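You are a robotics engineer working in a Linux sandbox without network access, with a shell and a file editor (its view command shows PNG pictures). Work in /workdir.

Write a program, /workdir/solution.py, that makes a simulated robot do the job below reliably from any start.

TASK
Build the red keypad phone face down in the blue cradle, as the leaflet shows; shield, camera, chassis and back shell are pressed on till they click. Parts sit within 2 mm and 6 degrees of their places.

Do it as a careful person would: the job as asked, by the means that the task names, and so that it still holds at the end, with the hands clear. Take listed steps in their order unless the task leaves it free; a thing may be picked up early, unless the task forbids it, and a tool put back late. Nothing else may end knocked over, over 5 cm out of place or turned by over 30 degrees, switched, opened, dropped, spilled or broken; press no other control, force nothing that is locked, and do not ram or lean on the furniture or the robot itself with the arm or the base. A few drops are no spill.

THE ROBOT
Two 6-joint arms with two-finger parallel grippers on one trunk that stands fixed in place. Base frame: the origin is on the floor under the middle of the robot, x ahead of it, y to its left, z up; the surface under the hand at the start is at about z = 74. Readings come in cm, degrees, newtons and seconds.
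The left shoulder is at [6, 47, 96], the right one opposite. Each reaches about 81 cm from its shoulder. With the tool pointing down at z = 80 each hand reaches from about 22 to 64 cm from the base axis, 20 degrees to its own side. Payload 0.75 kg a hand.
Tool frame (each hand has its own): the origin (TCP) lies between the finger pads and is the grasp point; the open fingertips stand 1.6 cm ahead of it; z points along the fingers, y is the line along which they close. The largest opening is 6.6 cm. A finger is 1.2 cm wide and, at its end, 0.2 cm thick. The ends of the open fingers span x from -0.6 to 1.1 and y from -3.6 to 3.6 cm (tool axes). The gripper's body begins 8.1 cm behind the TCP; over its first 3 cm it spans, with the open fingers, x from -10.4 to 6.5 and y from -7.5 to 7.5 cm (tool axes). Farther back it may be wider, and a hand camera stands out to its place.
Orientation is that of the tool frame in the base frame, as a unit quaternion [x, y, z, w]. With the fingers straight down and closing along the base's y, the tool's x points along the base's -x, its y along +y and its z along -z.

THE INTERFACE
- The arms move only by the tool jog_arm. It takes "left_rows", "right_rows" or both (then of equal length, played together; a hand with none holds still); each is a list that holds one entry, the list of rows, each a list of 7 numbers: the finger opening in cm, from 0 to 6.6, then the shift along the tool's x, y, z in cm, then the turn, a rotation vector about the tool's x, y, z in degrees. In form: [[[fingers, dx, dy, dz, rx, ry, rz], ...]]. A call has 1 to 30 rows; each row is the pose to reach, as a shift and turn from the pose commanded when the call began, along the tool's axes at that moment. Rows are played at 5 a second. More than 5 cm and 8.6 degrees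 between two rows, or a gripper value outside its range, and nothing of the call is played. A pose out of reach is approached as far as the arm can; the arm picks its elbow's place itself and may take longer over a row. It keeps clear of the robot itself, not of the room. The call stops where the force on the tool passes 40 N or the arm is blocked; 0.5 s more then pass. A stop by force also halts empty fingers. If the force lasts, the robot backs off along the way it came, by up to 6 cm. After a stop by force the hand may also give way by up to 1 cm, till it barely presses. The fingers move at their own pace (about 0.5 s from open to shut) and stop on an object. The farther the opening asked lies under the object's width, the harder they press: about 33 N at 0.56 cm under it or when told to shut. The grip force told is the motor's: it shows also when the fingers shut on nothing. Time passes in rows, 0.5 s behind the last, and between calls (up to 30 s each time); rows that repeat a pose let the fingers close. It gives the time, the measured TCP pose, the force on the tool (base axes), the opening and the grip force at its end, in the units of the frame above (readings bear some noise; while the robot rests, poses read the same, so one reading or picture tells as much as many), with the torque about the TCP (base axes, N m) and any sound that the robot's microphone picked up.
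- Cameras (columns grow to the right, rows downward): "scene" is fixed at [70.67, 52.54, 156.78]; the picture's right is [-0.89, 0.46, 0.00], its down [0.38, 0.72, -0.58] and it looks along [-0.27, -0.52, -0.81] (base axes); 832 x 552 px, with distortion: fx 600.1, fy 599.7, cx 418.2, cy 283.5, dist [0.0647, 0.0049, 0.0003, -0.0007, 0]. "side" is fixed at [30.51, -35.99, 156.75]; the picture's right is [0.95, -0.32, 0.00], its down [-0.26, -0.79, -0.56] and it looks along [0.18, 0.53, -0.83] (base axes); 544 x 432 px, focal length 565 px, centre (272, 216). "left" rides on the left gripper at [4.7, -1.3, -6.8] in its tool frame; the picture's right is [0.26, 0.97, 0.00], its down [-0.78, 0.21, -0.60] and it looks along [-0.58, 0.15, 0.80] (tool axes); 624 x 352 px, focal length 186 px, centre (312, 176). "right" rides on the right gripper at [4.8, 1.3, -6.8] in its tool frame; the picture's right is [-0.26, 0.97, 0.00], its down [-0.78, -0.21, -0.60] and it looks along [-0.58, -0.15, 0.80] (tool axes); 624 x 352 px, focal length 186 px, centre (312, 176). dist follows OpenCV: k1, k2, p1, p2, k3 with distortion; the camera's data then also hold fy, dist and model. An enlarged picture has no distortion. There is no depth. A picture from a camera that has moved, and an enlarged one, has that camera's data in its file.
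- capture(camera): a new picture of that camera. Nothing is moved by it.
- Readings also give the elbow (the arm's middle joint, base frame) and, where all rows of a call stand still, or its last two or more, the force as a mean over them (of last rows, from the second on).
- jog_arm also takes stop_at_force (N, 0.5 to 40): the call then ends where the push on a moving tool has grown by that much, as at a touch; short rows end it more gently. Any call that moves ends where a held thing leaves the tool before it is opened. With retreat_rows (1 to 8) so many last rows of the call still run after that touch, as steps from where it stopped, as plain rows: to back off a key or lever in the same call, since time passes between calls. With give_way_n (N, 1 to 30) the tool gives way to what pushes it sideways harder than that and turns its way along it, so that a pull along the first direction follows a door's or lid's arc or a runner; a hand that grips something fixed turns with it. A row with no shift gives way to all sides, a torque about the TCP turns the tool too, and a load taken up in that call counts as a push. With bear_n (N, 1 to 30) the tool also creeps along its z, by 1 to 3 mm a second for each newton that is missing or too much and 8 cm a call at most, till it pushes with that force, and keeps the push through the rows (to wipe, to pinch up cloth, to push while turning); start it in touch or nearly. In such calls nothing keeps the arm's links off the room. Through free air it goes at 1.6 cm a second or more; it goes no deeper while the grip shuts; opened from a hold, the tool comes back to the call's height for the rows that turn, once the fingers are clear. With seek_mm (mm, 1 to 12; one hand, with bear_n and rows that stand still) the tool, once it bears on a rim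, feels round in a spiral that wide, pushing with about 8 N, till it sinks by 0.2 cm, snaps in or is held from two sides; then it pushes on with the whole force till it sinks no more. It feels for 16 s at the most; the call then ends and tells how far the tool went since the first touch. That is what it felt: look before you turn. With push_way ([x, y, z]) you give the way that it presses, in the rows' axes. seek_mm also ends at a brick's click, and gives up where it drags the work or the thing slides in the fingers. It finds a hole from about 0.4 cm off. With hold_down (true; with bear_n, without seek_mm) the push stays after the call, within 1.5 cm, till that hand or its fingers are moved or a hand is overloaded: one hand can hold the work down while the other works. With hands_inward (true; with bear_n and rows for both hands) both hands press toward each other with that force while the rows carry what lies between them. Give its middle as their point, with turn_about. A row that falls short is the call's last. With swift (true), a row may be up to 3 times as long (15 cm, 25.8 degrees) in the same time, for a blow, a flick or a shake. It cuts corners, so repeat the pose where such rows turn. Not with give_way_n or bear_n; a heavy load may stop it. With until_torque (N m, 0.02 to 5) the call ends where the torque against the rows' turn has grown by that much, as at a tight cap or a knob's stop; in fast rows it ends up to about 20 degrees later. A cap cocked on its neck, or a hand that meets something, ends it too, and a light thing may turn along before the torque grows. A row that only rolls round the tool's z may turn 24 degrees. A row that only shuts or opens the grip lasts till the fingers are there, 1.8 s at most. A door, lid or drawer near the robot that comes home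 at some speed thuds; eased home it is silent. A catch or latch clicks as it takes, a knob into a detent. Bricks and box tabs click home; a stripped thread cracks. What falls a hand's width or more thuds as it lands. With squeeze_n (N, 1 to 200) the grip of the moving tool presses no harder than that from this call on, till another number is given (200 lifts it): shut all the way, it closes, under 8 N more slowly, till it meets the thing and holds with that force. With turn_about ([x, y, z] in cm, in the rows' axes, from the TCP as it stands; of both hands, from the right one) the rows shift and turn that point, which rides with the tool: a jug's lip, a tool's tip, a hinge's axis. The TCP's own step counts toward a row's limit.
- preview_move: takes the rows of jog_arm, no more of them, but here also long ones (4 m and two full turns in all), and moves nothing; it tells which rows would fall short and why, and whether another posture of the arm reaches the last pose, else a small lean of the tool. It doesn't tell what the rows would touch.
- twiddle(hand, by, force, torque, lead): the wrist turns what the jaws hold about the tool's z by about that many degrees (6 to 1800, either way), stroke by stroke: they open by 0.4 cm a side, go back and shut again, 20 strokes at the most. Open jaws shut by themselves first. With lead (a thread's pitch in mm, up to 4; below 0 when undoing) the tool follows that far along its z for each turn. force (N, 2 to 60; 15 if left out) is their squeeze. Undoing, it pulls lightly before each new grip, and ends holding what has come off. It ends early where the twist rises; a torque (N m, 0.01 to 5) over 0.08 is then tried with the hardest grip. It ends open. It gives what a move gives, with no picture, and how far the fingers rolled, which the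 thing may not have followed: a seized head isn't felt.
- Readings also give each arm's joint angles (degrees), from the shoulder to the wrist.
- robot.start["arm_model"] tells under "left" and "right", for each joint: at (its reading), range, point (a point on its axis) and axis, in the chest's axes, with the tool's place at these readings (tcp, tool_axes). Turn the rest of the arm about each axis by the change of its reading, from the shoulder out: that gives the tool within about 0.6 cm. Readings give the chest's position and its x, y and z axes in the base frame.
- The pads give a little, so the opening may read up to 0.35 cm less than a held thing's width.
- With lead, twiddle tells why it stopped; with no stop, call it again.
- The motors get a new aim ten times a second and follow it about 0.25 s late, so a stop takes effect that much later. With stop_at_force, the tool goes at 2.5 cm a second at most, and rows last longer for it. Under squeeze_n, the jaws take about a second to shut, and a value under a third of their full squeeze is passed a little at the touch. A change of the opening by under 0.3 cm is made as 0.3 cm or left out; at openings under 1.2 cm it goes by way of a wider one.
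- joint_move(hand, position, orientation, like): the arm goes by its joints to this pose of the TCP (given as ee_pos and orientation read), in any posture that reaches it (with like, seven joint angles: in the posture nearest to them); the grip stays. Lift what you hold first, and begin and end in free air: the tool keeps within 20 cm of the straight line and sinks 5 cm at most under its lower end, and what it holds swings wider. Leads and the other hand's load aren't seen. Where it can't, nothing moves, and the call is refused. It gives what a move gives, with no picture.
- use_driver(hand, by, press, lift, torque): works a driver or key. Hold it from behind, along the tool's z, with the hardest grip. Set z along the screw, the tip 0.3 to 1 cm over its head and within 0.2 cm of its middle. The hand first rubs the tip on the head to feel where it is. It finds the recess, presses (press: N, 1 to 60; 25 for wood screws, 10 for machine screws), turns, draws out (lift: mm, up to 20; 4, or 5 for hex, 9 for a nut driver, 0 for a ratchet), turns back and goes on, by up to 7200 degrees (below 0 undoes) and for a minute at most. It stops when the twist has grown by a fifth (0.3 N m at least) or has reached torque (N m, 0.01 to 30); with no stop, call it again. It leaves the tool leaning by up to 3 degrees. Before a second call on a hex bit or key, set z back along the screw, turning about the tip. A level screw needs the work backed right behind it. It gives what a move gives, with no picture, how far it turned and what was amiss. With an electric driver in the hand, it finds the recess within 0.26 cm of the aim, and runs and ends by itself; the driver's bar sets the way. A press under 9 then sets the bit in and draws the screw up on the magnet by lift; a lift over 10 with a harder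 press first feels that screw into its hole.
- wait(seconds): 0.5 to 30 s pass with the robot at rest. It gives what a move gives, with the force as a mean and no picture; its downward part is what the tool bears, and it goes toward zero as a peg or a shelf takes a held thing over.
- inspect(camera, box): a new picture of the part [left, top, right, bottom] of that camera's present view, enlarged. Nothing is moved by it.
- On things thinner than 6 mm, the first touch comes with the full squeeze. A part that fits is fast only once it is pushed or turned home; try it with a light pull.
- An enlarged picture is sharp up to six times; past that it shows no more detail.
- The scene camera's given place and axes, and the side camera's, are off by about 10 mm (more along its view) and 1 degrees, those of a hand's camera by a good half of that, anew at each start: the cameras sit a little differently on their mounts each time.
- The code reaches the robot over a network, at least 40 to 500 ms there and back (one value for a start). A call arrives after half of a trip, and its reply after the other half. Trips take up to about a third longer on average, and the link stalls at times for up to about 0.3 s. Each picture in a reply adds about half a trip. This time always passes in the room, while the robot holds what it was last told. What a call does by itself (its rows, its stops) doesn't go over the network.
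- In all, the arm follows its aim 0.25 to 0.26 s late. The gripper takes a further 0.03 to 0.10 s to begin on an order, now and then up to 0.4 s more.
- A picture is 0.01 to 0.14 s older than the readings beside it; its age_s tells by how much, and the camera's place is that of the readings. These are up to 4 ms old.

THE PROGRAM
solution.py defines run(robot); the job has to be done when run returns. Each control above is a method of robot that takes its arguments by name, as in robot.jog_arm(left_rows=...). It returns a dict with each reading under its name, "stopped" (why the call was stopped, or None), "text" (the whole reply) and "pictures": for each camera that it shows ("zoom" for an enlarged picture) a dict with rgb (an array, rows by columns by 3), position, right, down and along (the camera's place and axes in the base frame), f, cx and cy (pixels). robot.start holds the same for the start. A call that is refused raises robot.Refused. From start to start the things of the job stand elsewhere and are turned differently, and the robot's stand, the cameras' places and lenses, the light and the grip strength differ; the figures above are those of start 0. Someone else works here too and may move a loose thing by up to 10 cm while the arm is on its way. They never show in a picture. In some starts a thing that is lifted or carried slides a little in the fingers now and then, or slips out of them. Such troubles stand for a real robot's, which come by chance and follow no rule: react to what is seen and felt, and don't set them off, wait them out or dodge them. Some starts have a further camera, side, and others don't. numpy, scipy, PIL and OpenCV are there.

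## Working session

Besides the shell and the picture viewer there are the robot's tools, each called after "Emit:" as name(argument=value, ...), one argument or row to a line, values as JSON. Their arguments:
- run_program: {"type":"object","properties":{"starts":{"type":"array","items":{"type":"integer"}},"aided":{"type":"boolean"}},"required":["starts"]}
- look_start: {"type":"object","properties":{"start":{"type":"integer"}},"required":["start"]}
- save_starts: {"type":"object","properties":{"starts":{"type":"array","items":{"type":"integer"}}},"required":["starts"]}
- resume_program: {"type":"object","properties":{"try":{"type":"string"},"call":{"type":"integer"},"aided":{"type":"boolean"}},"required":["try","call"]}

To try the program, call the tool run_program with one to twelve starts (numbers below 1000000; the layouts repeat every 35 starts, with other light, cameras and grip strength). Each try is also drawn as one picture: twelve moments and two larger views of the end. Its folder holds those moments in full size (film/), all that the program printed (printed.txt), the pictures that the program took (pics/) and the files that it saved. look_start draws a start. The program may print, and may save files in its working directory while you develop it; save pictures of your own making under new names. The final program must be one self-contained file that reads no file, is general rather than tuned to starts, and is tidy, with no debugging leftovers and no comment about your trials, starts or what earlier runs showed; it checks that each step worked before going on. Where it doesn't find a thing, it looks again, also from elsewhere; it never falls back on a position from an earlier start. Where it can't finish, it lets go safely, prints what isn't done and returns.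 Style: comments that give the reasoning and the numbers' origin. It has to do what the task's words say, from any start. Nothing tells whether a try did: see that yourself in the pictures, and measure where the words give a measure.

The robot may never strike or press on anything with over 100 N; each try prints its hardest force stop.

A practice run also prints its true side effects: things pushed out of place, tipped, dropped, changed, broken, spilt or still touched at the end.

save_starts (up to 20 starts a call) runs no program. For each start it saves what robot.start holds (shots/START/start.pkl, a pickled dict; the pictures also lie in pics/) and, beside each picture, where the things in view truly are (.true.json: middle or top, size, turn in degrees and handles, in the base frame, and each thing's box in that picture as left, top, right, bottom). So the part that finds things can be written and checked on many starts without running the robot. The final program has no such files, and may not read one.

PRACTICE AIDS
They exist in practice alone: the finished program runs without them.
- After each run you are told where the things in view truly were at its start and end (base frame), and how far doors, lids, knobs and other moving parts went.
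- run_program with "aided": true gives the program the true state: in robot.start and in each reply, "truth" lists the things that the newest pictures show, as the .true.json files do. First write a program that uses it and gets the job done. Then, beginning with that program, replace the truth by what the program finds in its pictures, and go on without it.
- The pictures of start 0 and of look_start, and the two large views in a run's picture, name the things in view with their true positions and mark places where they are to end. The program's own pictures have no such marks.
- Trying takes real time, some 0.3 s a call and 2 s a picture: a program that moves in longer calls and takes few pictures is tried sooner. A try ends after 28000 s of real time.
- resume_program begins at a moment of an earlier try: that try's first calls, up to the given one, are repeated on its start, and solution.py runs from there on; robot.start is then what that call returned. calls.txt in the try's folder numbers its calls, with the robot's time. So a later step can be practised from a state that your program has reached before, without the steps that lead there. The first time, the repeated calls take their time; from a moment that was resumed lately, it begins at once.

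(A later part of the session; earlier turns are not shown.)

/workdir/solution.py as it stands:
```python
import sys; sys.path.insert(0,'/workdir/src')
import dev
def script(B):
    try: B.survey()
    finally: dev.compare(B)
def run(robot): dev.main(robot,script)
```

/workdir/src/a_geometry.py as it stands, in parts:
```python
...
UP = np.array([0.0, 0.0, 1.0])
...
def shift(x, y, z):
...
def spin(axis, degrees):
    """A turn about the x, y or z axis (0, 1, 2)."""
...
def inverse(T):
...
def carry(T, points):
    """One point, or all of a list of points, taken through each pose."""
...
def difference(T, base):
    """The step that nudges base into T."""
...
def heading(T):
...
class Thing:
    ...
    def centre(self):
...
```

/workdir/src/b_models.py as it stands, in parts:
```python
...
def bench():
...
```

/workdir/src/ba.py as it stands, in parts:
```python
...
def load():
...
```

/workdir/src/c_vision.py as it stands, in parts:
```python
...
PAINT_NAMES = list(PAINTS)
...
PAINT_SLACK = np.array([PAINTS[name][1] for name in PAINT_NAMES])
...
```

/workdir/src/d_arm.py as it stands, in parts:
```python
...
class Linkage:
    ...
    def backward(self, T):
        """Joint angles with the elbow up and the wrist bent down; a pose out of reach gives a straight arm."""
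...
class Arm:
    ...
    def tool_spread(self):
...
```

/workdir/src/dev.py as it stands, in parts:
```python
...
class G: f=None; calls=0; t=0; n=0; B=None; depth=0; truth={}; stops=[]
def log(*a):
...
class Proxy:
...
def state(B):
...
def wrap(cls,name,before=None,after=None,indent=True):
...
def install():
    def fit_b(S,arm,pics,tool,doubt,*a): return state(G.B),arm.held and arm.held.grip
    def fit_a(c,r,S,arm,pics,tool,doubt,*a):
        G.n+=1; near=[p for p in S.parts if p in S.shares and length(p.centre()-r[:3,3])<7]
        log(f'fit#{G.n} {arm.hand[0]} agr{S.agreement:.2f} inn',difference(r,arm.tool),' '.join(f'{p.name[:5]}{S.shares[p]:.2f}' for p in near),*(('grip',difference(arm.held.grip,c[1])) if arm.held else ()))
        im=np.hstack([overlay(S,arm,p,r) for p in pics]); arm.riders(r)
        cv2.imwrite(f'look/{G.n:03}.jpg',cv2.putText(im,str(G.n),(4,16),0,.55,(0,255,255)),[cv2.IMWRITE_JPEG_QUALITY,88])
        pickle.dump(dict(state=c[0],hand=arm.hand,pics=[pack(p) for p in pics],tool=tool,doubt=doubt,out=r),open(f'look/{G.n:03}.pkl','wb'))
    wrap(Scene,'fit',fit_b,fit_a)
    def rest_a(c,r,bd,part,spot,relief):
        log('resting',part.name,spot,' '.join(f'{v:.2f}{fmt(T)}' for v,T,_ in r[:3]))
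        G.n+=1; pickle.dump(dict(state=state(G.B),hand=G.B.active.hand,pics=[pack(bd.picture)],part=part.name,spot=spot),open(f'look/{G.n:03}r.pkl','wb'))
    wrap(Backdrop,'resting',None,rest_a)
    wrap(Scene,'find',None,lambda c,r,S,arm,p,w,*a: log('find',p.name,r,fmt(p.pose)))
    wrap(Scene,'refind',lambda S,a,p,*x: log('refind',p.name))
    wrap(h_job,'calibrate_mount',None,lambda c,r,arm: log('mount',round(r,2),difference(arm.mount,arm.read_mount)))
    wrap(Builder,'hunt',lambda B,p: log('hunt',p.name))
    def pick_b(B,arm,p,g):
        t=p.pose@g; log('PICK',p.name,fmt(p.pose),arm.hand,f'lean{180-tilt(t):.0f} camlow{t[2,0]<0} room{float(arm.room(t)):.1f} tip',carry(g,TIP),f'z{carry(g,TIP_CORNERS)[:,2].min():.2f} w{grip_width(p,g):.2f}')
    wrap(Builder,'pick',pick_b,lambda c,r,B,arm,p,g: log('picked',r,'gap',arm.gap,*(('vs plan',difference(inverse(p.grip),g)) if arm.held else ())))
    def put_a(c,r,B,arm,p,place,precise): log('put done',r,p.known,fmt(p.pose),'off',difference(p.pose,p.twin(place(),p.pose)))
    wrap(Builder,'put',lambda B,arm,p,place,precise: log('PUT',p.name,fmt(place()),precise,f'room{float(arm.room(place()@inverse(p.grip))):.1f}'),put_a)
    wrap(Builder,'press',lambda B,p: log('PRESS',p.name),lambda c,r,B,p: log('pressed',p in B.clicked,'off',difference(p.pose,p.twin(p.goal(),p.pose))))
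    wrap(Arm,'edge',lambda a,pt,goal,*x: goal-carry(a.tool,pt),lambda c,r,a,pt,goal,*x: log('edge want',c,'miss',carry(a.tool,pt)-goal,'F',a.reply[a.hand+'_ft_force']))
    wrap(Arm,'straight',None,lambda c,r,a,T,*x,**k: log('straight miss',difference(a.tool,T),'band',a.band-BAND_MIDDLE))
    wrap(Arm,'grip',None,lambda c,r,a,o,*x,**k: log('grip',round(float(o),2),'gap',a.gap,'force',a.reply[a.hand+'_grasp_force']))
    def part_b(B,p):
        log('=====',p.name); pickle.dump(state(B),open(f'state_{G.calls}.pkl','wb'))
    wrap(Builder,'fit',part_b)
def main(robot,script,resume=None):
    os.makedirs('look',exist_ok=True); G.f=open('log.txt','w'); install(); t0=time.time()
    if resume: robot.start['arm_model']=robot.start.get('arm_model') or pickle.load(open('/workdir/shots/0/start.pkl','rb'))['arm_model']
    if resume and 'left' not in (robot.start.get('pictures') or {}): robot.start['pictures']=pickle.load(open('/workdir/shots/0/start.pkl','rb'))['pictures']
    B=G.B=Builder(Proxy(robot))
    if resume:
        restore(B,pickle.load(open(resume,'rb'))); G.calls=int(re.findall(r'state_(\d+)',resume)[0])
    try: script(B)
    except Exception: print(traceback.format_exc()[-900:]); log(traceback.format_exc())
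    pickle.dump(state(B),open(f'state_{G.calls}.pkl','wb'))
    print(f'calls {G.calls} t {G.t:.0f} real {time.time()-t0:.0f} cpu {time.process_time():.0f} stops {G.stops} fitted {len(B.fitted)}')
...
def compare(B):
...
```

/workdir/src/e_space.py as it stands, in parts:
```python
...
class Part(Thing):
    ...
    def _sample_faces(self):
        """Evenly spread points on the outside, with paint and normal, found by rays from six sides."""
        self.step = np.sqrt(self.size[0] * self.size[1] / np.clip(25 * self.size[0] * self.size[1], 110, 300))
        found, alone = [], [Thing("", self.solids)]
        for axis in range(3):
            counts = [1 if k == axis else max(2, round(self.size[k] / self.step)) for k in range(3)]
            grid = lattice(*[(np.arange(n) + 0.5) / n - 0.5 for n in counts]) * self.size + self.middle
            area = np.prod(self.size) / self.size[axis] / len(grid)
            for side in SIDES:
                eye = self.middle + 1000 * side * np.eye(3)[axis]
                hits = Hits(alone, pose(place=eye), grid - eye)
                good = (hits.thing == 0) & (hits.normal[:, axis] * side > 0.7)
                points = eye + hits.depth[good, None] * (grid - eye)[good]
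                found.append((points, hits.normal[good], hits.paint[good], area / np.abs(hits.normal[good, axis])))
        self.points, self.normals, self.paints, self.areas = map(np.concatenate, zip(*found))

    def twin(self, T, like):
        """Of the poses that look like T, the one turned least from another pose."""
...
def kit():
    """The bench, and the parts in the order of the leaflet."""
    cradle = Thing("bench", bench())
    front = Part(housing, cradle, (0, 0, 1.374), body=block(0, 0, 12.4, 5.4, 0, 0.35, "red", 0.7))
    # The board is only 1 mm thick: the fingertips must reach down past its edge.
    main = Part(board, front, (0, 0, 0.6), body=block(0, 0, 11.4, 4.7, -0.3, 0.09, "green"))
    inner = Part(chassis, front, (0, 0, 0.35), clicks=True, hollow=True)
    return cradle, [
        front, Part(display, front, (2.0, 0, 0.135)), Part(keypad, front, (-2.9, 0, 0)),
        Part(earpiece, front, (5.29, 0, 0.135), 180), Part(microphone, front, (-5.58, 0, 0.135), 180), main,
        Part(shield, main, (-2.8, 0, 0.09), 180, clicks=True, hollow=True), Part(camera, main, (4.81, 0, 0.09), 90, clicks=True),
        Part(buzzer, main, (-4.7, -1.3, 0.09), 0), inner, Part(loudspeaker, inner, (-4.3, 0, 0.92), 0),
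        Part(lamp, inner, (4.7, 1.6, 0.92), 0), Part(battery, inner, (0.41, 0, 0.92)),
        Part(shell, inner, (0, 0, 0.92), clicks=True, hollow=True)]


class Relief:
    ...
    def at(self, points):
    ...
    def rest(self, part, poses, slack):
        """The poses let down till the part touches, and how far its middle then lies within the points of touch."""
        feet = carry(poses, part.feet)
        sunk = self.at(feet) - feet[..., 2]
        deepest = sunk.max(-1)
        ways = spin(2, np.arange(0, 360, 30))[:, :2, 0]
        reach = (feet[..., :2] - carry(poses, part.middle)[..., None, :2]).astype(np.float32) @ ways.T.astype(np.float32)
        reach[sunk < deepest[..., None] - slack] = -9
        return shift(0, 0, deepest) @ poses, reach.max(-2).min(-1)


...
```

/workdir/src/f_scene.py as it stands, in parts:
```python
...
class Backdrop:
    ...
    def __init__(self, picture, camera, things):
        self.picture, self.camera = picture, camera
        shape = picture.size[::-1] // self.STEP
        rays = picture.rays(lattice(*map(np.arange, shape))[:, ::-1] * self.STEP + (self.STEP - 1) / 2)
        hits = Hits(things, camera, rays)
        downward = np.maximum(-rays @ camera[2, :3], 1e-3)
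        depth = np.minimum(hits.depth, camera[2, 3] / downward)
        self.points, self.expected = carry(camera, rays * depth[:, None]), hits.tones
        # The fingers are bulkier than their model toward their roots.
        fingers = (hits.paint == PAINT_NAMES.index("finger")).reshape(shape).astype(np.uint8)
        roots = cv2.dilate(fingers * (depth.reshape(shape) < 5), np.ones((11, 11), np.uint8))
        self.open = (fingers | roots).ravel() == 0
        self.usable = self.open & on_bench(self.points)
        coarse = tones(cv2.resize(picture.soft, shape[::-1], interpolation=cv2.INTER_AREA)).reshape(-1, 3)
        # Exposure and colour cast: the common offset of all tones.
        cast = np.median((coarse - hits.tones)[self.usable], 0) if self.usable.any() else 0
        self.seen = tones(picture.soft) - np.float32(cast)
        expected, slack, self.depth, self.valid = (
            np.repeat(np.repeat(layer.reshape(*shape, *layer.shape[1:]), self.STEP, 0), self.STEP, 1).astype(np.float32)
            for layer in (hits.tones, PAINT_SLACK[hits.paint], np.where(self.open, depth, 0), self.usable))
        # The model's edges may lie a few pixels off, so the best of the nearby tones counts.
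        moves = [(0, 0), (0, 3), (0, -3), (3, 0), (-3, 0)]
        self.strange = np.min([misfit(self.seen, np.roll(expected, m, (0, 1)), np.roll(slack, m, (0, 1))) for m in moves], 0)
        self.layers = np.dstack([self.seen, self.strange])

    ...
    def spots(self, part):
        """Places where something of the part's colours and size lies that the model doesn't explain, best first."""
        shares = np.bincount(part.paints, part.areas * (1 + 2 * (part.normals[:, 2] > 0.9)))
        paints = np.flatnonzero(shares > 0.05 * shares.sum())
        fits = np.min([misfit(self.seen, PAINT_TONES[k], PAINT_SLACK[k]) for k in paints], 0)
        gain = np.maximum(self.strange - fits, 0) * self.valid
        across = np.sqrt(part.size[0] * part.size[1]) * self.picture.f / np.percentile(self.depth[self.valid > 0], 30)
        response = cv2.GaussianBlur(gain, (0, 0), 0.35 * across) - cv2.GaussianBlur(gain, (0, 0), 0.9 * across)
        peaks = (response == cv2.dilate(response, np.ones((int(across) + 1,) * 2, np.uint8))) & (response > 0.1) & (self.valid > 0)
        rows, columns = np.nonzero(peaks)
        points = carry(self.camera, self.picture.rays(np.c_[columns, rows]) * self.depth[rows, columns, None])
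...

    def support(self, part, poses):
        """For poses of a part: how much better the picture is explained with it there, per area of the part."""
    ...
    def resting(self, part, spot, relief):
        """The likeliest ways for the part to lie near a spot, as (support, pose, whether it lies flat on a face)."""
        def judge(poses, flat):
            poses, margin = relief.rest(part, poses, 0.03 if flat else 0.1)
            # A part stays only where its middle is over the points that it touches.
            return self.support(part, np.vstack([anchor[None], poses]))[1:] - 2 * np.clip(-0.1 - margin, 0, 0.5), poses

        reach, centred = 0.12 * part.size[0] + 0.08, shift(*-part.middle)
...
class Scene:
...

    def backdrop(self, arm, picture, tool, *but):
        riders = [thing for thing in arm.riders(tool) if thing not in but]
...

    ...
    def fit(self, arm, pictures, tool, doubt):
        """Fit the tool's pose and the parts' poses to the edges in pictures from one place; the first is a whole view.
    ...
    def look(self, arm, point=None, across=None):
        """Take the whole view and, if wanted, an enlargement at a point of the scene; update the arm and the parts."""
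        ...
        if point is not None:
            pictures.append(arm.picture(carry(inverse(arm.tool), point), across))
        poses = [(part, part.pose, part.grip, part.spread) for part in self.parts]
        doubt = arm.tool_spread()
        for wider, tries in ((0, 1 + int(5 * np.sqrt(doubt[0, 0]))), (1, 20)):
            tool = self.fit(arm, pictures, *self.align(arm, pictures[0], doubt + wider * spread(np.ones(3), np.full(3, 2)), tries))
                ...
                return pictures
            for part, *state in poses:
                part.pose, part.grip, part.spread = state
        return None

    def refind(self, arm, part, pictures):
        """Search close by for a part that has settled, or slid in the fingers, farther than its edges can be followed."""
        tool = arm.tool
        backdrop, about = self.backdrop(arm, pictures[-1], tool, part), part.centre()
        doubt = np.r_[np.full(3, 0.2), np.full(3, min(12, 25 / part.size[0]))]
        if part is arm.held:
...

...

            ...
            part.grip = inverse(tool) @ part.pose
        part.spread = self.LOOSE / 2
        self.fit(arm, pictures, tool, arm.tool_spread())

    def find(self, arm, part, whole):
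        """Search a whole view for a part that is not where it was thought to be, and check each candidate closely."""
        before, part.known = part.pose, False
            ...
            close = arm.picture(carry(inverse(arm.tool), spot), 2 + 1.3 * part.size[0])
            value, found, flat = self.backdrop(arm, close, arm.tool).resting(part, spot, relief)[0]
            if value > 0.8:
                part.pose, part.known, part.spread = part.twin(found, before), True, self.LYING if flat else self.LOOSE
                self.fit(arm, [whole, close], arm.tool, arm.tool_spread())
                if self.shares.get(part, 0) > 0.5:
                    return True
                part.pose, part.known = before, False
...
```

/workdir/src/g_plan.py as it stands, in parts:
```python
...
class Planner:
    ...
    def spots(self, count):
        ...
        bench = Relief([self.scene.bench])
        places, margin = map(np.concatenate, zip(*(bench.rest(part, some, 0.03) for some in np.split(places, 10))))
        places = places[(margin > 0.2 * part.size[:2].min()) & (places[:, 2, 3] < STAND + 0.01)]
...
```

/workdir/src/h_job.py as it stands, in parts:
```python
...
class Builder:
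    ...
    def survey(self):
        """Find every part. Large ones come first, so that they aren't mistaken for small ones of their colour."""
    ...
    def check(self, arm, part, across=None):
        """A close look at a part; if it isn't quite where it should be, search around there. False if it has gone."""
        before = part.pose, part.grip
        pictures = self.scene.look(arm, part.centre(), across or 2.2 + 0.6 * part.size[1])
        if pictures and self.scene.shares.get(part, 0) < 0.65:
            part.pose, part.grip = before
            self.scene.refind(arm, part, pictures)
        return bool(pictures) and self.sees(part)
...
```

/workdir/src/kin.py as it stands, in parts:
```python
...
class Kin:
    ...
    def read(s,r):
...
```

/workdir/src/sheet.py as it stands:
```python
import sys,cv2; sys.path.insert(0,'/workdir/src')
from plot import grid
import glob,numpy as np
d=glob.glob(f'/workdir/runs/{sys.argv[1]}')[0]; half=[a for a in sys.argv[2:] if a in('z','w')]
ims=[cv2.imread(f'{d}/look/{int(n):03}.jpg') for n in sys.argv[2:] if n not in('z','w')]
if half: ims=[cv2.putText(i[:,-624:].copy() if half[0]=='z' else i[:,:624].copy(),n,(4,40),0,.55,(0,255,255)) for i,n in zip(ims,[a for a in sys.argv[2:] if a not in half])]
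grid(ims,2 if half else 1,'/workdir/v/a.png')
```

```bash
cd /workdir; python3 - <<'EOF'
s=open('src/f_scene.py').read()
s=s.replace('''        expected, slack, self.depth, self.valid = (
            np.repeat(np.repeat(layer.reshape(*shape, *layer.shape[1:]), self.STEP, 0), self.STEP, 1).astype(np.float32)
            for layer in (hits.tones, PAINT_SLACK[hits.paint], np.where(self.open, depth, 0), self.usable))
''','''        expected, slack, self.depth, self.valid, self.on_part = (
            np.repeat(np.repeat(layer.reshape(*shape, *layer.shape[1:]), self.STEP, 0), self.STEP, 1).astype(np.float32)
            for layer in (hits.tones, PAINT_SLACK[hits.paint], np.where(self.open, depth, 0), self.usable, hits.thing > 0))
''')
s=s.replace('''        self.layers = np.dstack([self.seen, self.strange])''','''        # Parts bear print and small fittings that their models leave out, so a mismatch on them says less.
        self.layers = np.dstack([self.seen, self.strange * (1 - 0.45 * self.on_part)])''')
s=s.replace("gain = np.maximum(self.strange - fits, 0) * self.valid","gain = np.maximum(self.strange - fits, 0) * self.valid * (1 - 0.7 * self.on_part)")
s=s.replace('''            poses, margin = relief.rest(part, poses, 0.03 if flat else 0.1)
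            # A part stays only where its middle is over the points that it touches.
            return self.support(part, np.vstack([anchor[None], poses]))[1:] - 2 * np.clip(-0.1 - margin, 0, 0.5), poses
''','''            poses, margin, ledge = relief.rest(part, poses, 0.03 if flat else 0.1)
            # A part stays only where its middle is over the points that it touches, and leans only on a ledge.
            unlikely = 2 * np.clip(-0.1 - margin, 0, 0.5) + 0.7 * ((ledge < 0.1) & (not flat))
            return self.support(part, np.vstack([anchor[None], poses]))[1:] - unlikely, poses
''')
s=s.replace('''            value, found, flat = self.backdrop(arm, close, arm.tool).resting(part, spot, relief)[0]
            if value > 0.8:
                part.pose, part.known, part.spread = part.twin(found, before), True, self.LYING if flat else self.LOOSE
                self.fit(arm, [whole, close], arm.tool, arm.tool_spread())
                if self.shares.get(part, 0) > 0.5:
''','''            backdrop = self.backdrop(arm, close, arm.tool)
            value, found, flat = backdrop.resting(part, spot, relief)[0]
            if value > 0.8:
                part.pose, part.known = found, True
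                for _ in range(2):
                    # Small marks tell the part's ends apart once its outline is placed; mostly it hasn't been turned round.
                    ways = part.pose @ spin(2, [0, 90, 180, 270])
                    ways = ways[np.argmax(backdrop.support(part, ways) + 0.05 * np.cos(np.radians(heading(inverse(before) @ ways))))]
                    part.pose, part.spread = part.twin(ways, before), self.LYING if flat else self.LOOSE
                    self.fit(arm, [whole, close], arm.tool, arm.tool_spread())
                if self.shares.get(part, 0) > 0.5:
''')
open('src/f_scene.py','w').write(s)
s=open('src/e_space.py').read()
s=s.replace('''        """The poses let down till the part touches, and how far its middle then lies within the points of touch."""
        feet = carry(poses, part.feet)
        sunk = self.at(feet) - feet[..., 2]
''','''        """The poses let down till the part touches, how far its middle then lies within the points of touch,
        and how much these differ in height."""
        feet = carry(poses, part.feet)
        ground = self.at(feet)
        sunk = ground - feet[..., 2]
''')
s=s.replace('''        reach[sunk < deepest[..., None] - slack] = -9
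        return shift(0, 0, deepest) @ poses, reach.max(-2).min(-1)''','''        clear = sunk < deepest[..., None] - slack
        reach[clear] = -9
        ledge = np.where(clear, -99, ground).max(-1) - np.where(clear, 99, ground).min(-1)
        return shift(0, 0, deepest) @ poses, reach.max(-2).min(-1), ledge''')
s=s.replace('''        self.points, self.normals, self.paints, self.areas = map(np.concatenate, zip(*found))
''','''        # Small marks would fall between the points, so each gets one of its own.
        marks = [solid for solid in self.solids if solid.flat and solid.radius < 0.6 and self.period == 360]
        found += [([mark.middle], [UP], [PAINT_NAMES.index(mark.paint)], [0.02 * self.size[0] * self.size[1]]) for mark in marks]
        self.points, self.normals, self.paints, self.areas = map(np.concatenate, zip(*found))
''')
open('src/e_space.py','w').write(s)
s=open('src/g_plan.py').read()
s=s.replace("places, margin = map(np.concatenate, zip(*(bench.rest","places, margin, _ = map(np.concatenate, zip(*(bench.rest")
open('src/g_plan.py','w').write(s)
s=open('src/dev.py').read()
a=s.index("    if resume: robot.start['arm_model']"); b=s.index("    if resume:\n        restore")
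s=s[:a]+'''    P=Proxy(robot)
    if resume: P.start=pickle.load(open(os.path.dirname(resume)+'/start.pkl','rb'))
    pickle.dump(dict(P.start),open('start.pkl','wb'))
    B=G.B=Builder(P)
'''+s[b:]
open('src/dev.py','w').write(s)
EOF
cat > mk.py <<'EOF'
# usage: mk.py FIRST LAST [state.pkl]  -> dev stub that fits parts FIRST..LAST-1
import sys,os
a,b=sys.argv[1:3]; r=os.path.abspath(sys.argv[3]) if len(sys.argv)>3 else None
open('/workdir/solution.py','w').write(f'''import sys; sys.path.insert(0,'/workdir/src')
import dev
def script(B):
    if {r is None}:
        B.survey(); dev.compare(B)
    for p in B.scene.parts[{a}:{b}]: B.fit(p)
def run(robot): dev.main(robot,script,{r!r})
''')
EOF
python3 mk.py 0 2
```

```text
(no output)
```

Emit:
run_program(
  starts=[0],
  aided=true,
)

```text
start 0: the program ran to its end; ended at 188 s after 145 calls; force stops 0; side effects: none; picture: runs/016_start0/film.png
truly, at the start (base frame, cm): front housing middle [53.0, 22.0, 75.6], turned -90.0 degrees; display module middle [40.3, 38.5, 75.3], turned -90.0 degrees; rubber keypad middle [40.5, 22.0, 75.4], turned -90.0 degrees; earpiece capsule middle [44.2, 27.2, 74.6], turned -84.0 degrees; blue microphone middle [39.7, -5.8, 74.6], turned -101.0 degrees; green main board middle [53.0, 2.0, 75.3], turned -90.0 degrees; brass buzzer motor middle [44.9, 3.8, 74.6], turned -85.0 degrees; round loudspeaker middle [49.7, 37.2, 74.7], turned -84.0 degrees; white torch lamp middle [39.9, 31.5, 74.7], turned -92.0 degrees; yellow battery middle [40.3, -12.4, 75.4], turned -86.0 degrees; processor shield middle [40.5, -1.3, 75.3], turned -90.0 degrees; camera module middle [54.1, -15.0, 74.9], turned -112.0 degrees; grey chassis middle [53.0, 31.0, 75.7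], turned -90.0 degrees; red back shell middle [53.0, -7.0, 75.5], turned -90.0 degrees; stage clip middle [40.3, -26.0, 75.8], turned -90.0 degrees; microscope column middle [57.0, -24.8, 83.3], turned -90.0 degrees
truly, at the end (base frame, cm): front housing middle [46.5, 12.0, 75.9], turned -90.0 degrees; display module middle [48.5, 12.0, 75.8], turned -91.0 degrees; rubber keypad middle [40.5, 22.0, 75.4], turned -90.0 degrees; earpiece capsule middle [44.2, 27.2, 74.6], turned -84.0 degrees; blue microphone middle [39.7, -5.8, 74.6], turned -101.0 degrees; green main board middle [53.0, 2.0, 75.3], turned -90.0 degrees; brass buzzer motor middle [44.9, 3.8, 74.6], turned -85.0 degrees; round loudspeaker middle [49.7, 37.2, 74.7], turned -84.0 degrees; white torch lamp middle [39.9, 31.5, 74.7], turned -92.0 degrees; yellow battery middle [40.3, -12.4, 75.4], turned -86.0 degrees; processor shield middle [40.5, -1.3, 75.3], turned -90.0 degrees; camera module middle [54.1, -15.0, 74.9], turned -112.0 degrees; grey chassis middle [53.0, 31.0, 75.7], turned -90.0 degrees; red back shell middle [53.0, -7.0, 75.5], turned -90.0 degrees; keypad phone leaflet middle [77.8, 3.0, 87.3], turned -91.0 degrees; stage plate middle [40.5, -40.0, 74.9], turned -90.0 degrees
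survey: ok
calls 145 t 187 real 280 cpu 34 stops [] fitted 2
```

```bash
cd /workdir; sed -n '/===== housing/,$p' runs/016_start0/log.txt | cut -c1-200
```

```text
[72 101] ===== housing
[72 101]  PICK housing (6.52 10.01 1.09 h-0.0 t0.4) left lean10 camlowFalse room25.7 tip [ 0.11 -0.    0.16] z0.08 w5.40
[75 106]   fit#63 l agr0.72 inn [-0.07 -0.03 -0.02  0.27 -0.31  0.05] housi0.72
[76 108]   straight miss [-0.03  0.05 -0.25  0.52  0.47 -0.06] band [-0.04  0.12  0.23  0.23 -0.35 -0.  ]
[78 108]   fit#64 l agr0.70 inn [ 0.02 -0.02 -0.01 -0.01  0.02  0.01] housi0.70
[79 110]   edge want [ 0.04 -0.16 -0.4 ] miss [ 0.11 -0.12 -0.03] F [1.1, -0.4, 1.1]
[80 112]   edge want [-0.11  0.12 -0.37] miss [-0.18  0.06 -0.21] F [1.0, -1.1, 0.1]
[81 113]   edge want [ 0.18 -0.06  0.01] miss [-0.06  0.06 -0.12] F [-5.8, 2.5, 1.5]
[82 114]   edge want [ 0.06 -0.06  0.12] miss [-0.07  0.02 -0.03] F [-4.3, 1.7, 0.4]
[83 115]   edge want [ 0.07 -0.02  0.03] miss [-0.05  0.01 -0.02] F [-3.8, 1.6, 0.7]
[84 117]   grip 0.0 gap 5.36 force 13.1
[85 118]   straight miss [-0.11 -0.04 -0.22 -0.01  0.52 -0.11] band [-0.09 -0.31  0.22  0.04 -0.21  0.01]
[87 118]   fit#65 l agr0.70 inn [-0.02 -0.02 -0.    0.02  0.01 -0.  ] housi0.68 grip [ 0.03  0.   -0.02 -0.71 -0.01  0.13]
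[87 118]  picked True gap 5.36 vs plan [-0.01 -0.02 -0.    0.68  0.29  0.25]
[87 118]  PUT housing (0.00 0.00 1.37 h0.0 t0.0) True room24.9
[90 122]   fit#66 l agr0.68 inn [ 0.03 -0.01 -0.04  0.03 -0.17  0.02] housi0.68 grip [ 0.   -0.   -0.    0.05 -0.03 -0.01]
[91 125]   straight miss [ 0.08 -0.14  0.26 -0.11 -0.01  0.12] band [-0.04 -0.19  0.08 -0.06 -0.11  0.01]
[93 125]   fit#67 l agr0.70 inn [ 0.01  0.04  0.04  0.03 -0.03  0.03] housi0.68 grip [-0.    0.   -0.    0.02 -0.01  0.03]
[94 127]   edge want [-0.08  0.03 -0.68] miss [ 0.05 -0.    0.03] F [1.1, -0.6, 1.6]
[95 128]   edge want [-0.05  0.   -0.28] miss [-0.02 -0.02  0.11] F [0.5, -0.8, 1.5]
[97 128]   fit#68 l agr0.70 inn [ 0.01 -0.01  0.   -0.03  0.08 -0.01] housi0.63 grip [ 0.    0.   -0.    0.02  0.01  0.01]
[97 128]   refind housing
[97 128]    fit#69 l agr0.70 inn [-0.    0.    0.    0.    0.01 -0.01] housi0.62 grip [-0.02 -0.    0.18  0.95  0.58  0.19]
[98 131]   edge want [ 0.04 -0.04 -0.27] miss [-0.06 -0.01 -0.01] F [-3.5, 3.6, 1.0]
[99 132]   edge want [ 0.06  0.01 -0.16] miss [ 0.02 -0.07  0.03] F [1.2, -2.2, 3.0]
[100 133]   edge want [-0.02  0.07 -0.03] miss [ 0.02 -0.03  0.01] F [0.2, -2.1, 2.0]
[101 134]   edge want [-0.02  0.03 -0.01] miss [-0.03 -0.04  0.02] F [-4.5, 2.2, 0.0]
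[102 135]   edge want [ 0.03  0.04 -0.02] miss [-0.03 -0.05  0.02] F [-1.8, 2.3, 1.1]
[103 136]   edge want [ 0.03  0.05 -0.2 ] miss [ 0.07 -0.09  0.12] F [0.7, -1.2, 4.0]
[104 137]   edge want [-0.07  0.09 -0.24] miss [ 0.08 -0.1   0.13] F [1.3, -2.1, 6.6]
[105 139]   grip 6.25 gap 6.25 force 0.0
[106 141]   straight miss [ 0.09 -0.03 -0.18 -0.11 -0.12  0.25] band [-0.14 -0.2   0.01  0.02  0.33 -0.21]
[107 142]   grip 6.6 gap 6.55 force 0.0
[109 142]   fit#70 l agr0.70 inn [-0.02 -0.01 -0.01  0.05 -0.07 -0.02] housi0.70
[109 142]  put done True True (0.05 -0.00 1.44 h-0.4 t0.4) off [ 0.05 -0.    0.07  0.44 -0.07 -0.37]
[109 142] ===== display
[109 142]  PICK display (-6.17 26.48 1.12 h0.2 t0.3) left lean2 camlowFalse room24.1 tip [-0.04  0.    0.21] z0.19 w4.00
[113 151]   fit#71 l agr0.80 inn [-0.1   0.19 -0.04 -0.13 -0.34 -0.12] displ0.81
[114 154]   straight miss [ 0.08 -0.02  0.14 -0.13  0.13  0.05] band [-0.08  0.14  0.16 -0.01 -0.21 -0.11]
[116 154]   fit#72 l agr0.79 inn [-0.01  0.01 -0.01  0.04 -0.06  0.01] displ0.81
[117 156]   edge want [-0.1  -0.   -0.82] miss [-0.03  0.05 -0.03] F [0.5, -0.8, 1.2]
[118 158]   edge want [ 0.03 -0.05 -0.37] miss [ 0.11 -0.01  0.06] F [-3.0, 1.5, 1.7]
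[119 159]   edge want [-0.11  0.01 -0.26] miss [0.04 0.01 0.05] F [-0.9, 0.3, 2.4]
[120 160]   grip 0.0 gap 3.93 force 11.6
[121 162]   straight miss [ 0.09  0.06 -0.01  0.05 -0.07  0.13] band [-0.04  0.17  0.22 -0.   -0.11  0.01]
[123 162]   fit#73 l agr0.77 inn [-0.01 -0.   -0.04 -0.02 -0.01  0.02] displ0.77 grip [-0.15  0.01 -0.01 -0.9   0.27 -0.36]
[123 162]  picked True gap 3.93 vs plan [ 0.02  0.01 -0.06 -0.92 -0.8  -0.33]
[123 162]  PUT display (2.05 -0.01 1.58 h-0.4 t0.4) True room15.6
[126 168]   fit#74 l agr0.80 inn [ 0.01  0.05 -0.05 -0.14 -0.21  0.16] housi0.83 displ0.83 grip [ 0.01 -0.01 -0.01  0.05  0.1  -0.06]
[127 170]   straight miss [-0.17  0.14 -0.3   0.07  0.49 -0.25] band [-0.1  -0.17  0.08  0.07 -0.06  0.01]
[129 170]   fit#75 l agr0.78 inn [-0.01  0.02  0.02 -0.05 -0.08  0.01] housi0.76 displ0.84 grip [ 0.   -0.   -0.01  0.04  0.06  0.01]
[130 173]   edge want [ 0.19 -0.17 -0.12] miss [ 0.    0.   -0.07] F [-5.2, 4.5, 0.9]
[131 174]   edge want [-0.   -0.   -0.18] miss [ 0.08 -0.08  0.1 ] F [2.0, -0.9, 1.3]
[132 175]   edge want [-0.08  0.08 -0.1 ] miss [-0.06  0.14 -0.09] F [2.0, -1.7, 1.1]
[133 176]   edge want [ 0.06 -0.14  0.09] miss [0.05 0.06 0.04] F [-5.6, 4.5, 0.0]
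[135 176]   fit#76 l agr0.78 inn [ 0.01 -0.01  0.01  0.01 -0.01  0.  ] housi0.78 displ0.84 grip [ 0.    0.   -0.   -0.01  0.04  0.  ]
[136 178]   edge want [-0.09 -0.04 -0.24] miss [-0.01  0.06 -0.14] F [1.4, -1.2, 0.1]
[137 179]   edge want [ 0.01 -0.06 -0.03] miss [-0.01  0.07 -0.08] F [0.4, -0.2, 1.2]
[138 180]   edge want [ 0.01 -0.07  0.08] miss [-0.03 -0.01  0.03] F [-5.5, 4.7, 0.8]
[139 182]   edge want [ 0.03  0.01 -0.21] miss [ 0.03 -0.04  0.04] F [0.7, -1.0, 2.1]
[140 182]   edge want [-0.03  0.04 -0.16] miss [ 0.02 -0.02  0.04] F [1.2, -1.6, 1.5]
[141 184]   grip 4.84 gap 4.83 force 0.0
[142 186]   straight miss [ 0.02  0.   -0.15 -0.15 -0.07  0.4 ] band [ 0.   -0.3  -0.53  0.    0.25 -0.16]
[143 187]   grip 6.54 gap 6.54 force 0.0
[145 187]   fit#77 l agr0.78 inn [-0.02 -0.01 -0.04  0.02 -0.01 -0.03] housi0.71 displ0.85
[145 187]  put done True True (2.00 0.00 1.59 h-0.7 t0.5) off [-0.02  0.01  0.02 -0.25  0.49 -0.28]
```

```bash
cd /workdir; python3 src/sheet.py 016_start0 68 70 76 77; python3 -c "
import json,glob
f=sorted(glob.glob('runs/016_start0/pics/*.true.json')); print(len(f))
f=f[-1] if f else 'shots/0/pics/000_left.true.json'
d=json.load(open(f)); print({k:v for k,v in d.items() if k!='things'}); [print(t) for t in d['things'][:4]]"; ls runs/016_start0/pics | tail -5; du -sh runs/016_start0
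```

```text
0
{'time_s': 0.0}
{'name': 'front housing', 'centre': [53.0, 22.0, 75.6], 'size': [5.4, 12.4, 1.0], 'yaw': -90.0, 'tilt': 0, 'foot_top_z': [75.1, 76.1], 'box': [155, 73, 205, 124]}
{'name': 'display module', 'centre': [40.3, 38.5, 75.3], 'size': [4.0, 5.0, 0.4], 'yaw': -90.0, 'tilt': 0, 'foot_top_z': [75.1, 75.5], 'box': [288, 29, 324, 79]}
{'name': 'rubber keypad', 'centre': [40.5, 22.0, 75.4], 'size': [4.4, 4.2, 0.6], 'yaw': -90.0, 'tilt': 0, 'foot_top_z': [75.1, 75.7], 'box': [140, 0, 191, 45]}
{'name': 'earpiece capsule', 'centre': [44.2, 27.2, 74.6], 'size': [1.8, 0.9, 0.4], 'yaw': -84.0, 'tilt': 0, 'foot_top_z': [74.4, 74.8], 'box': [211, 59, 227, 69]}
158_zoom.png
168_left.json
168_left.png
169_zoom.json
169_zoom.png
50M	runs/016_start0
```

View /workdir/v/a.png

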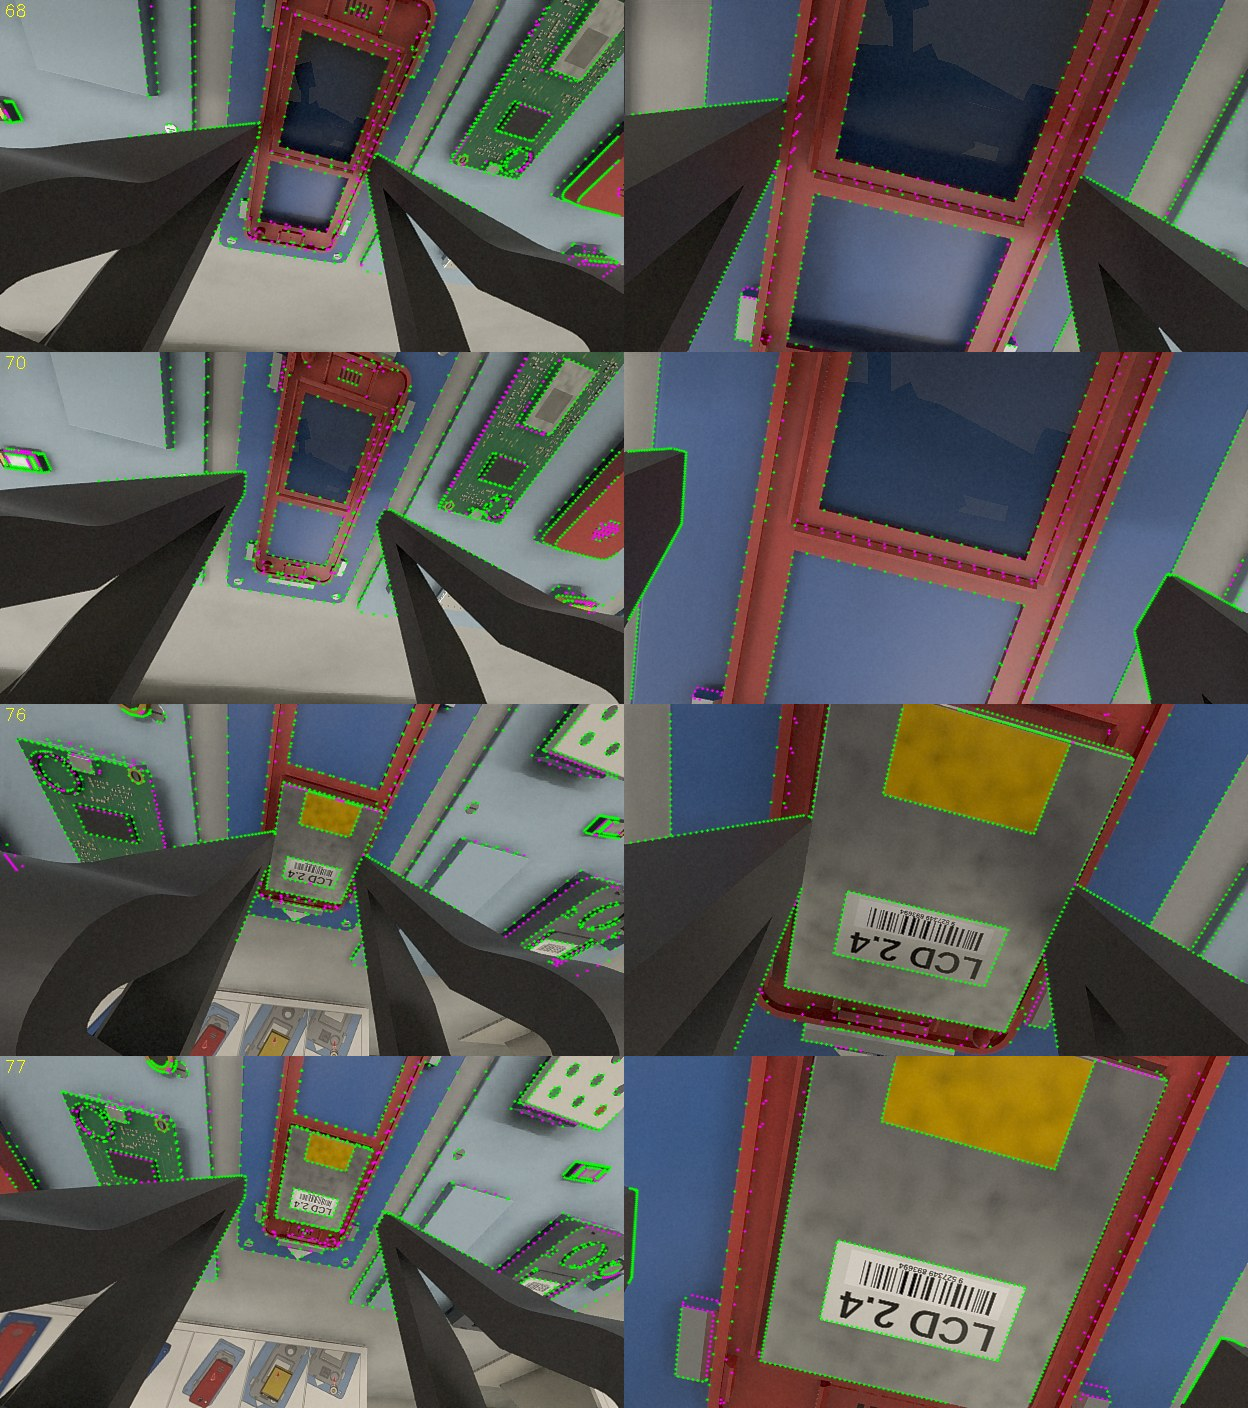

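```bash
cd /workdir; python3 - <<'EOF'
s=open('src/f_scene.py').read()
s=s.replace('''    def backdrop(self, arm, picture, tool, *but):''','''    def snapshot(self):
        return self.shares, [(part.pose, part.grip, part.spread) for part in self.parts]

    def restore(self, snapshot):
        self.shares = snapshot[0]
        for part, state in zip(self.parts, snapshot[1]):
            part.pose, part.grip, part.spread = state

    def backdrop(self, arm, picture, tool, *but):''')
s=s.replace('''        poses = [(part, part.pose, part.grip, part.spread) for part in self.parts]
        doubt = arm.tool_spread()
''','''        before, doubt = self.snapshot(), arm.tool_spread()
''')
s=s.replace('''            for part, *state in poses:
                part.pose, part.grip, part.spread = state
        return None''','''            self.restore(before)
        return None''')
s=s.replace('''        """Search close by for a part that has settled, or slid in the fingers, farther than its edges can be followed."""
        tool = arm.tool
''','''        """Search close by for a part that has settled, or slid in the fingers, farther than its edges can be followed.
        The result stands only if clearly more of the part's edges are found with it."""
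        tool, before, share = arm.tool, self.snapshot(), self.shares.get(part, 0)
''')
s=s.replace('''        part.spread = self.LOOSE / 2
        self.fit(arm, pictures, tool, arm.tool_spread())
''','''        part.spread = self.LOOSE / 2
        self.fit(arm, pictures, tool, arm.tool_spread())
        if self.shares.get(part, 0) < share + 0.08:
            self.restore(before)
''')
open('src/f_scene.py','w').write(s)
s=open('src/h_job.py').read()
s=s.replace('''        before = part.pose, part.grip
        pictures = self.scene.look(arm, part.centre(), across or 2.2 + 0.6 * part.size[1])
        if pictures and self.scene.shares.get(part, 0) < 0.65:
            part.pose, part.grip = before
''','''        pictures = self.scene.look(arm, part.centre(), across or 2.2 + 0.6 * part.size[1])
        if pictures and self.scene.shares.get(part, 0) < 0.75:
''')
open('src/h_job.py','w').write(s)
s=open('src/e_space.py').read()
s=s.replace("(0, 0, 1.374), body","(0, 0, 1.4), body")
open('src/e_space.py','w').write(s)
s=open('src/dev.py').read()
s=s.replace("    def part_b(B,p):","""    def jog_a(c,r,a,cmds,**k):
        pickle.dump(dict(call=G.calls,hand=a.hand,t=G.t,before=c[0],cmd0=a.linkage.backward(c[1]),band=c[2],cmds=a.linkage.backward(cmds),after=a.joints,ok=r,opt=k,why=sys._getframe(2).f_code.co_name,F=a.reply[a.hand+'_ft_force'],held=a.held and a.held.name),G.moves); G.moves.flush()
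    G.moves=open('moves.pkl','wb'); wrap(Arm,'jog',lambda a,*x,**k:(a.joints,a.command,a.band.copy()),jog_a,False)
    def part_b(B,p):""")
s=s.replace("wrap(Scene,'refind',lambda S,a,p,*x: log('refind',p.name))","wrap(Scene,'refind',lambda S,a,p,*x: p.pose,lambda c,r,S,a,p,*x: log('refind',p.name,difference(p.pose,c)) if c is not p.pose else None)")
s=s.replace("        G.n+=1; near=","        if sys._getframe(2).f_code.co_name=='refind' and S.shares.get(sys._getframe(2).f_locals['part'],0)<sys._getframe(2).f_locals['share']+0.08: return\n        G.n+=1; near=")
open('src/dev.py','w').write(s)
EOF
python3 mk.py 2 6 runs/016_start0/state_145.pkl; tail -3 runs/016_start0/calls.txt | cut -c1-200
```

```text
143 187.2 s jog_arm
144 187.4 s capture
145 187.7 s inspect
```

Emit:
resume_program(
  try="016_start0",
  call=145,
)

```text
start 0: the program ran to its end; ended at 722 s after 414 calls; force stops 0; side effects: none; picture: runs/017_start0/film.png
truly, at the start (base frame, cm): front housing middle [53.0, 22.0, 75.6], turned -90.0 degrees; display module middle [40.3, 38.5, 75.3], turned -90.0 degrees; rubber keypad middle [40.5, 22.0, 75.4], turned -90.0 degrees; earpiece capsule middle [44.2, 27.2, 74.6], turned -84.0 degrees; blue microphone middle [39.7, -5.8, 74.6], turned -101.0 degrees; green main board middle [53.0, 2.0, 75.3], turned -90.0 degrees; brass buzzer motor middle [44.9, 3.8, 74.6], turned -85.0 degrees; round loudspeaker middle [49.7, 37.2, 74.7], turned -84.0 degrees; white torch lamp middle [39.9, 31.5, 74.7], turned -92.0 degrees; yellow battery middle [40.3, -12.4, 75.4], turned -86.0 degrees; processor shield middle [40.5, -1.3, 75.3], turned -90.0 degrees; camera module middle [54.1, -15.0, 74.9], turned -112.0 degrees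; grey chassis middle [53.0, 31.0, 75.7], turned -90.0 degrees; red back shell middle [53.0, -7.0, 75.5], turned -90.0 degrees; stage clip middle [40.3, -26.0, 75.8], turned -90.0 degrees; microscope column middle [57.0, -24.8, 83.3], turned -90.0 degrees
truly, at the end (base frame, cm): front housing middle [46.5, 12.0, 75.9], turned -90.0 degrees; display module middle [48.5, 12.0, 75.8], turned -90.0 degrees; rubber keypad middle [43.6, 12.0, 75.7], turned -90.0 degrees; earpiece capsule middle [51.8, 11.9, 75.8], turned -90.0 degrees; blue microphone middle [40.9, 12.0, 75.8], turned -90.0 degrees; green main board middle [53.0, 2.0, 75.3], turned -90.0 degrees; brass buzzer motor middle [44.9, 3.8, 74.6], turned -85.0 degrees; round loudspeaker middle [49.7, 37.2, 74.7], turned -84.0 degrees; white torch lamp middle [43.6, 31.1, 74.7], turned -92.0 degrees; yellow battery middle [40.3, -12.4, 75.4], turned -86.0 degrees; processor shield middle [40.5, -1.3, 75.3], turned -90.0 degrees; camera module middle [54.1, -15.0, 74.9], turned -112.0 degrees; grey chassis middle [53.0, 31.0, 75.7], turned -90.0 degrees; red back shell middle [53.0, -7.0, 75.5], turned -90.0 degrees; stage plate middle [40.5, -40.0, 74.9], turned -90.0 degrees; stage clip middle [40.3, -31.5, 75.8], turned -90.0 degrees
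Traceback (most recent call last):
  File "/workdir/src/dev.py", line 98, in main
    try: script(B)
         ~~~~~~^^^
  File "solution.py", line 6, in script
    for p in B.scene.parts[2:6]: B.fit(p)
                                 ~~~~~^^^
  File "/workdir/src/dev.py", line 52, in g
    try: r=f(*a,**k)
           ~^^^^^^^^
  File "/workdir/src/h_job.py", line 267, in fit
    raise Trouble(f"the {part.name} does not go into its place")
a_geometry.Trouble: the microphone does not go into its place

calls 559 t 721 real 534 cpu 54 stops [] fitted 4
```

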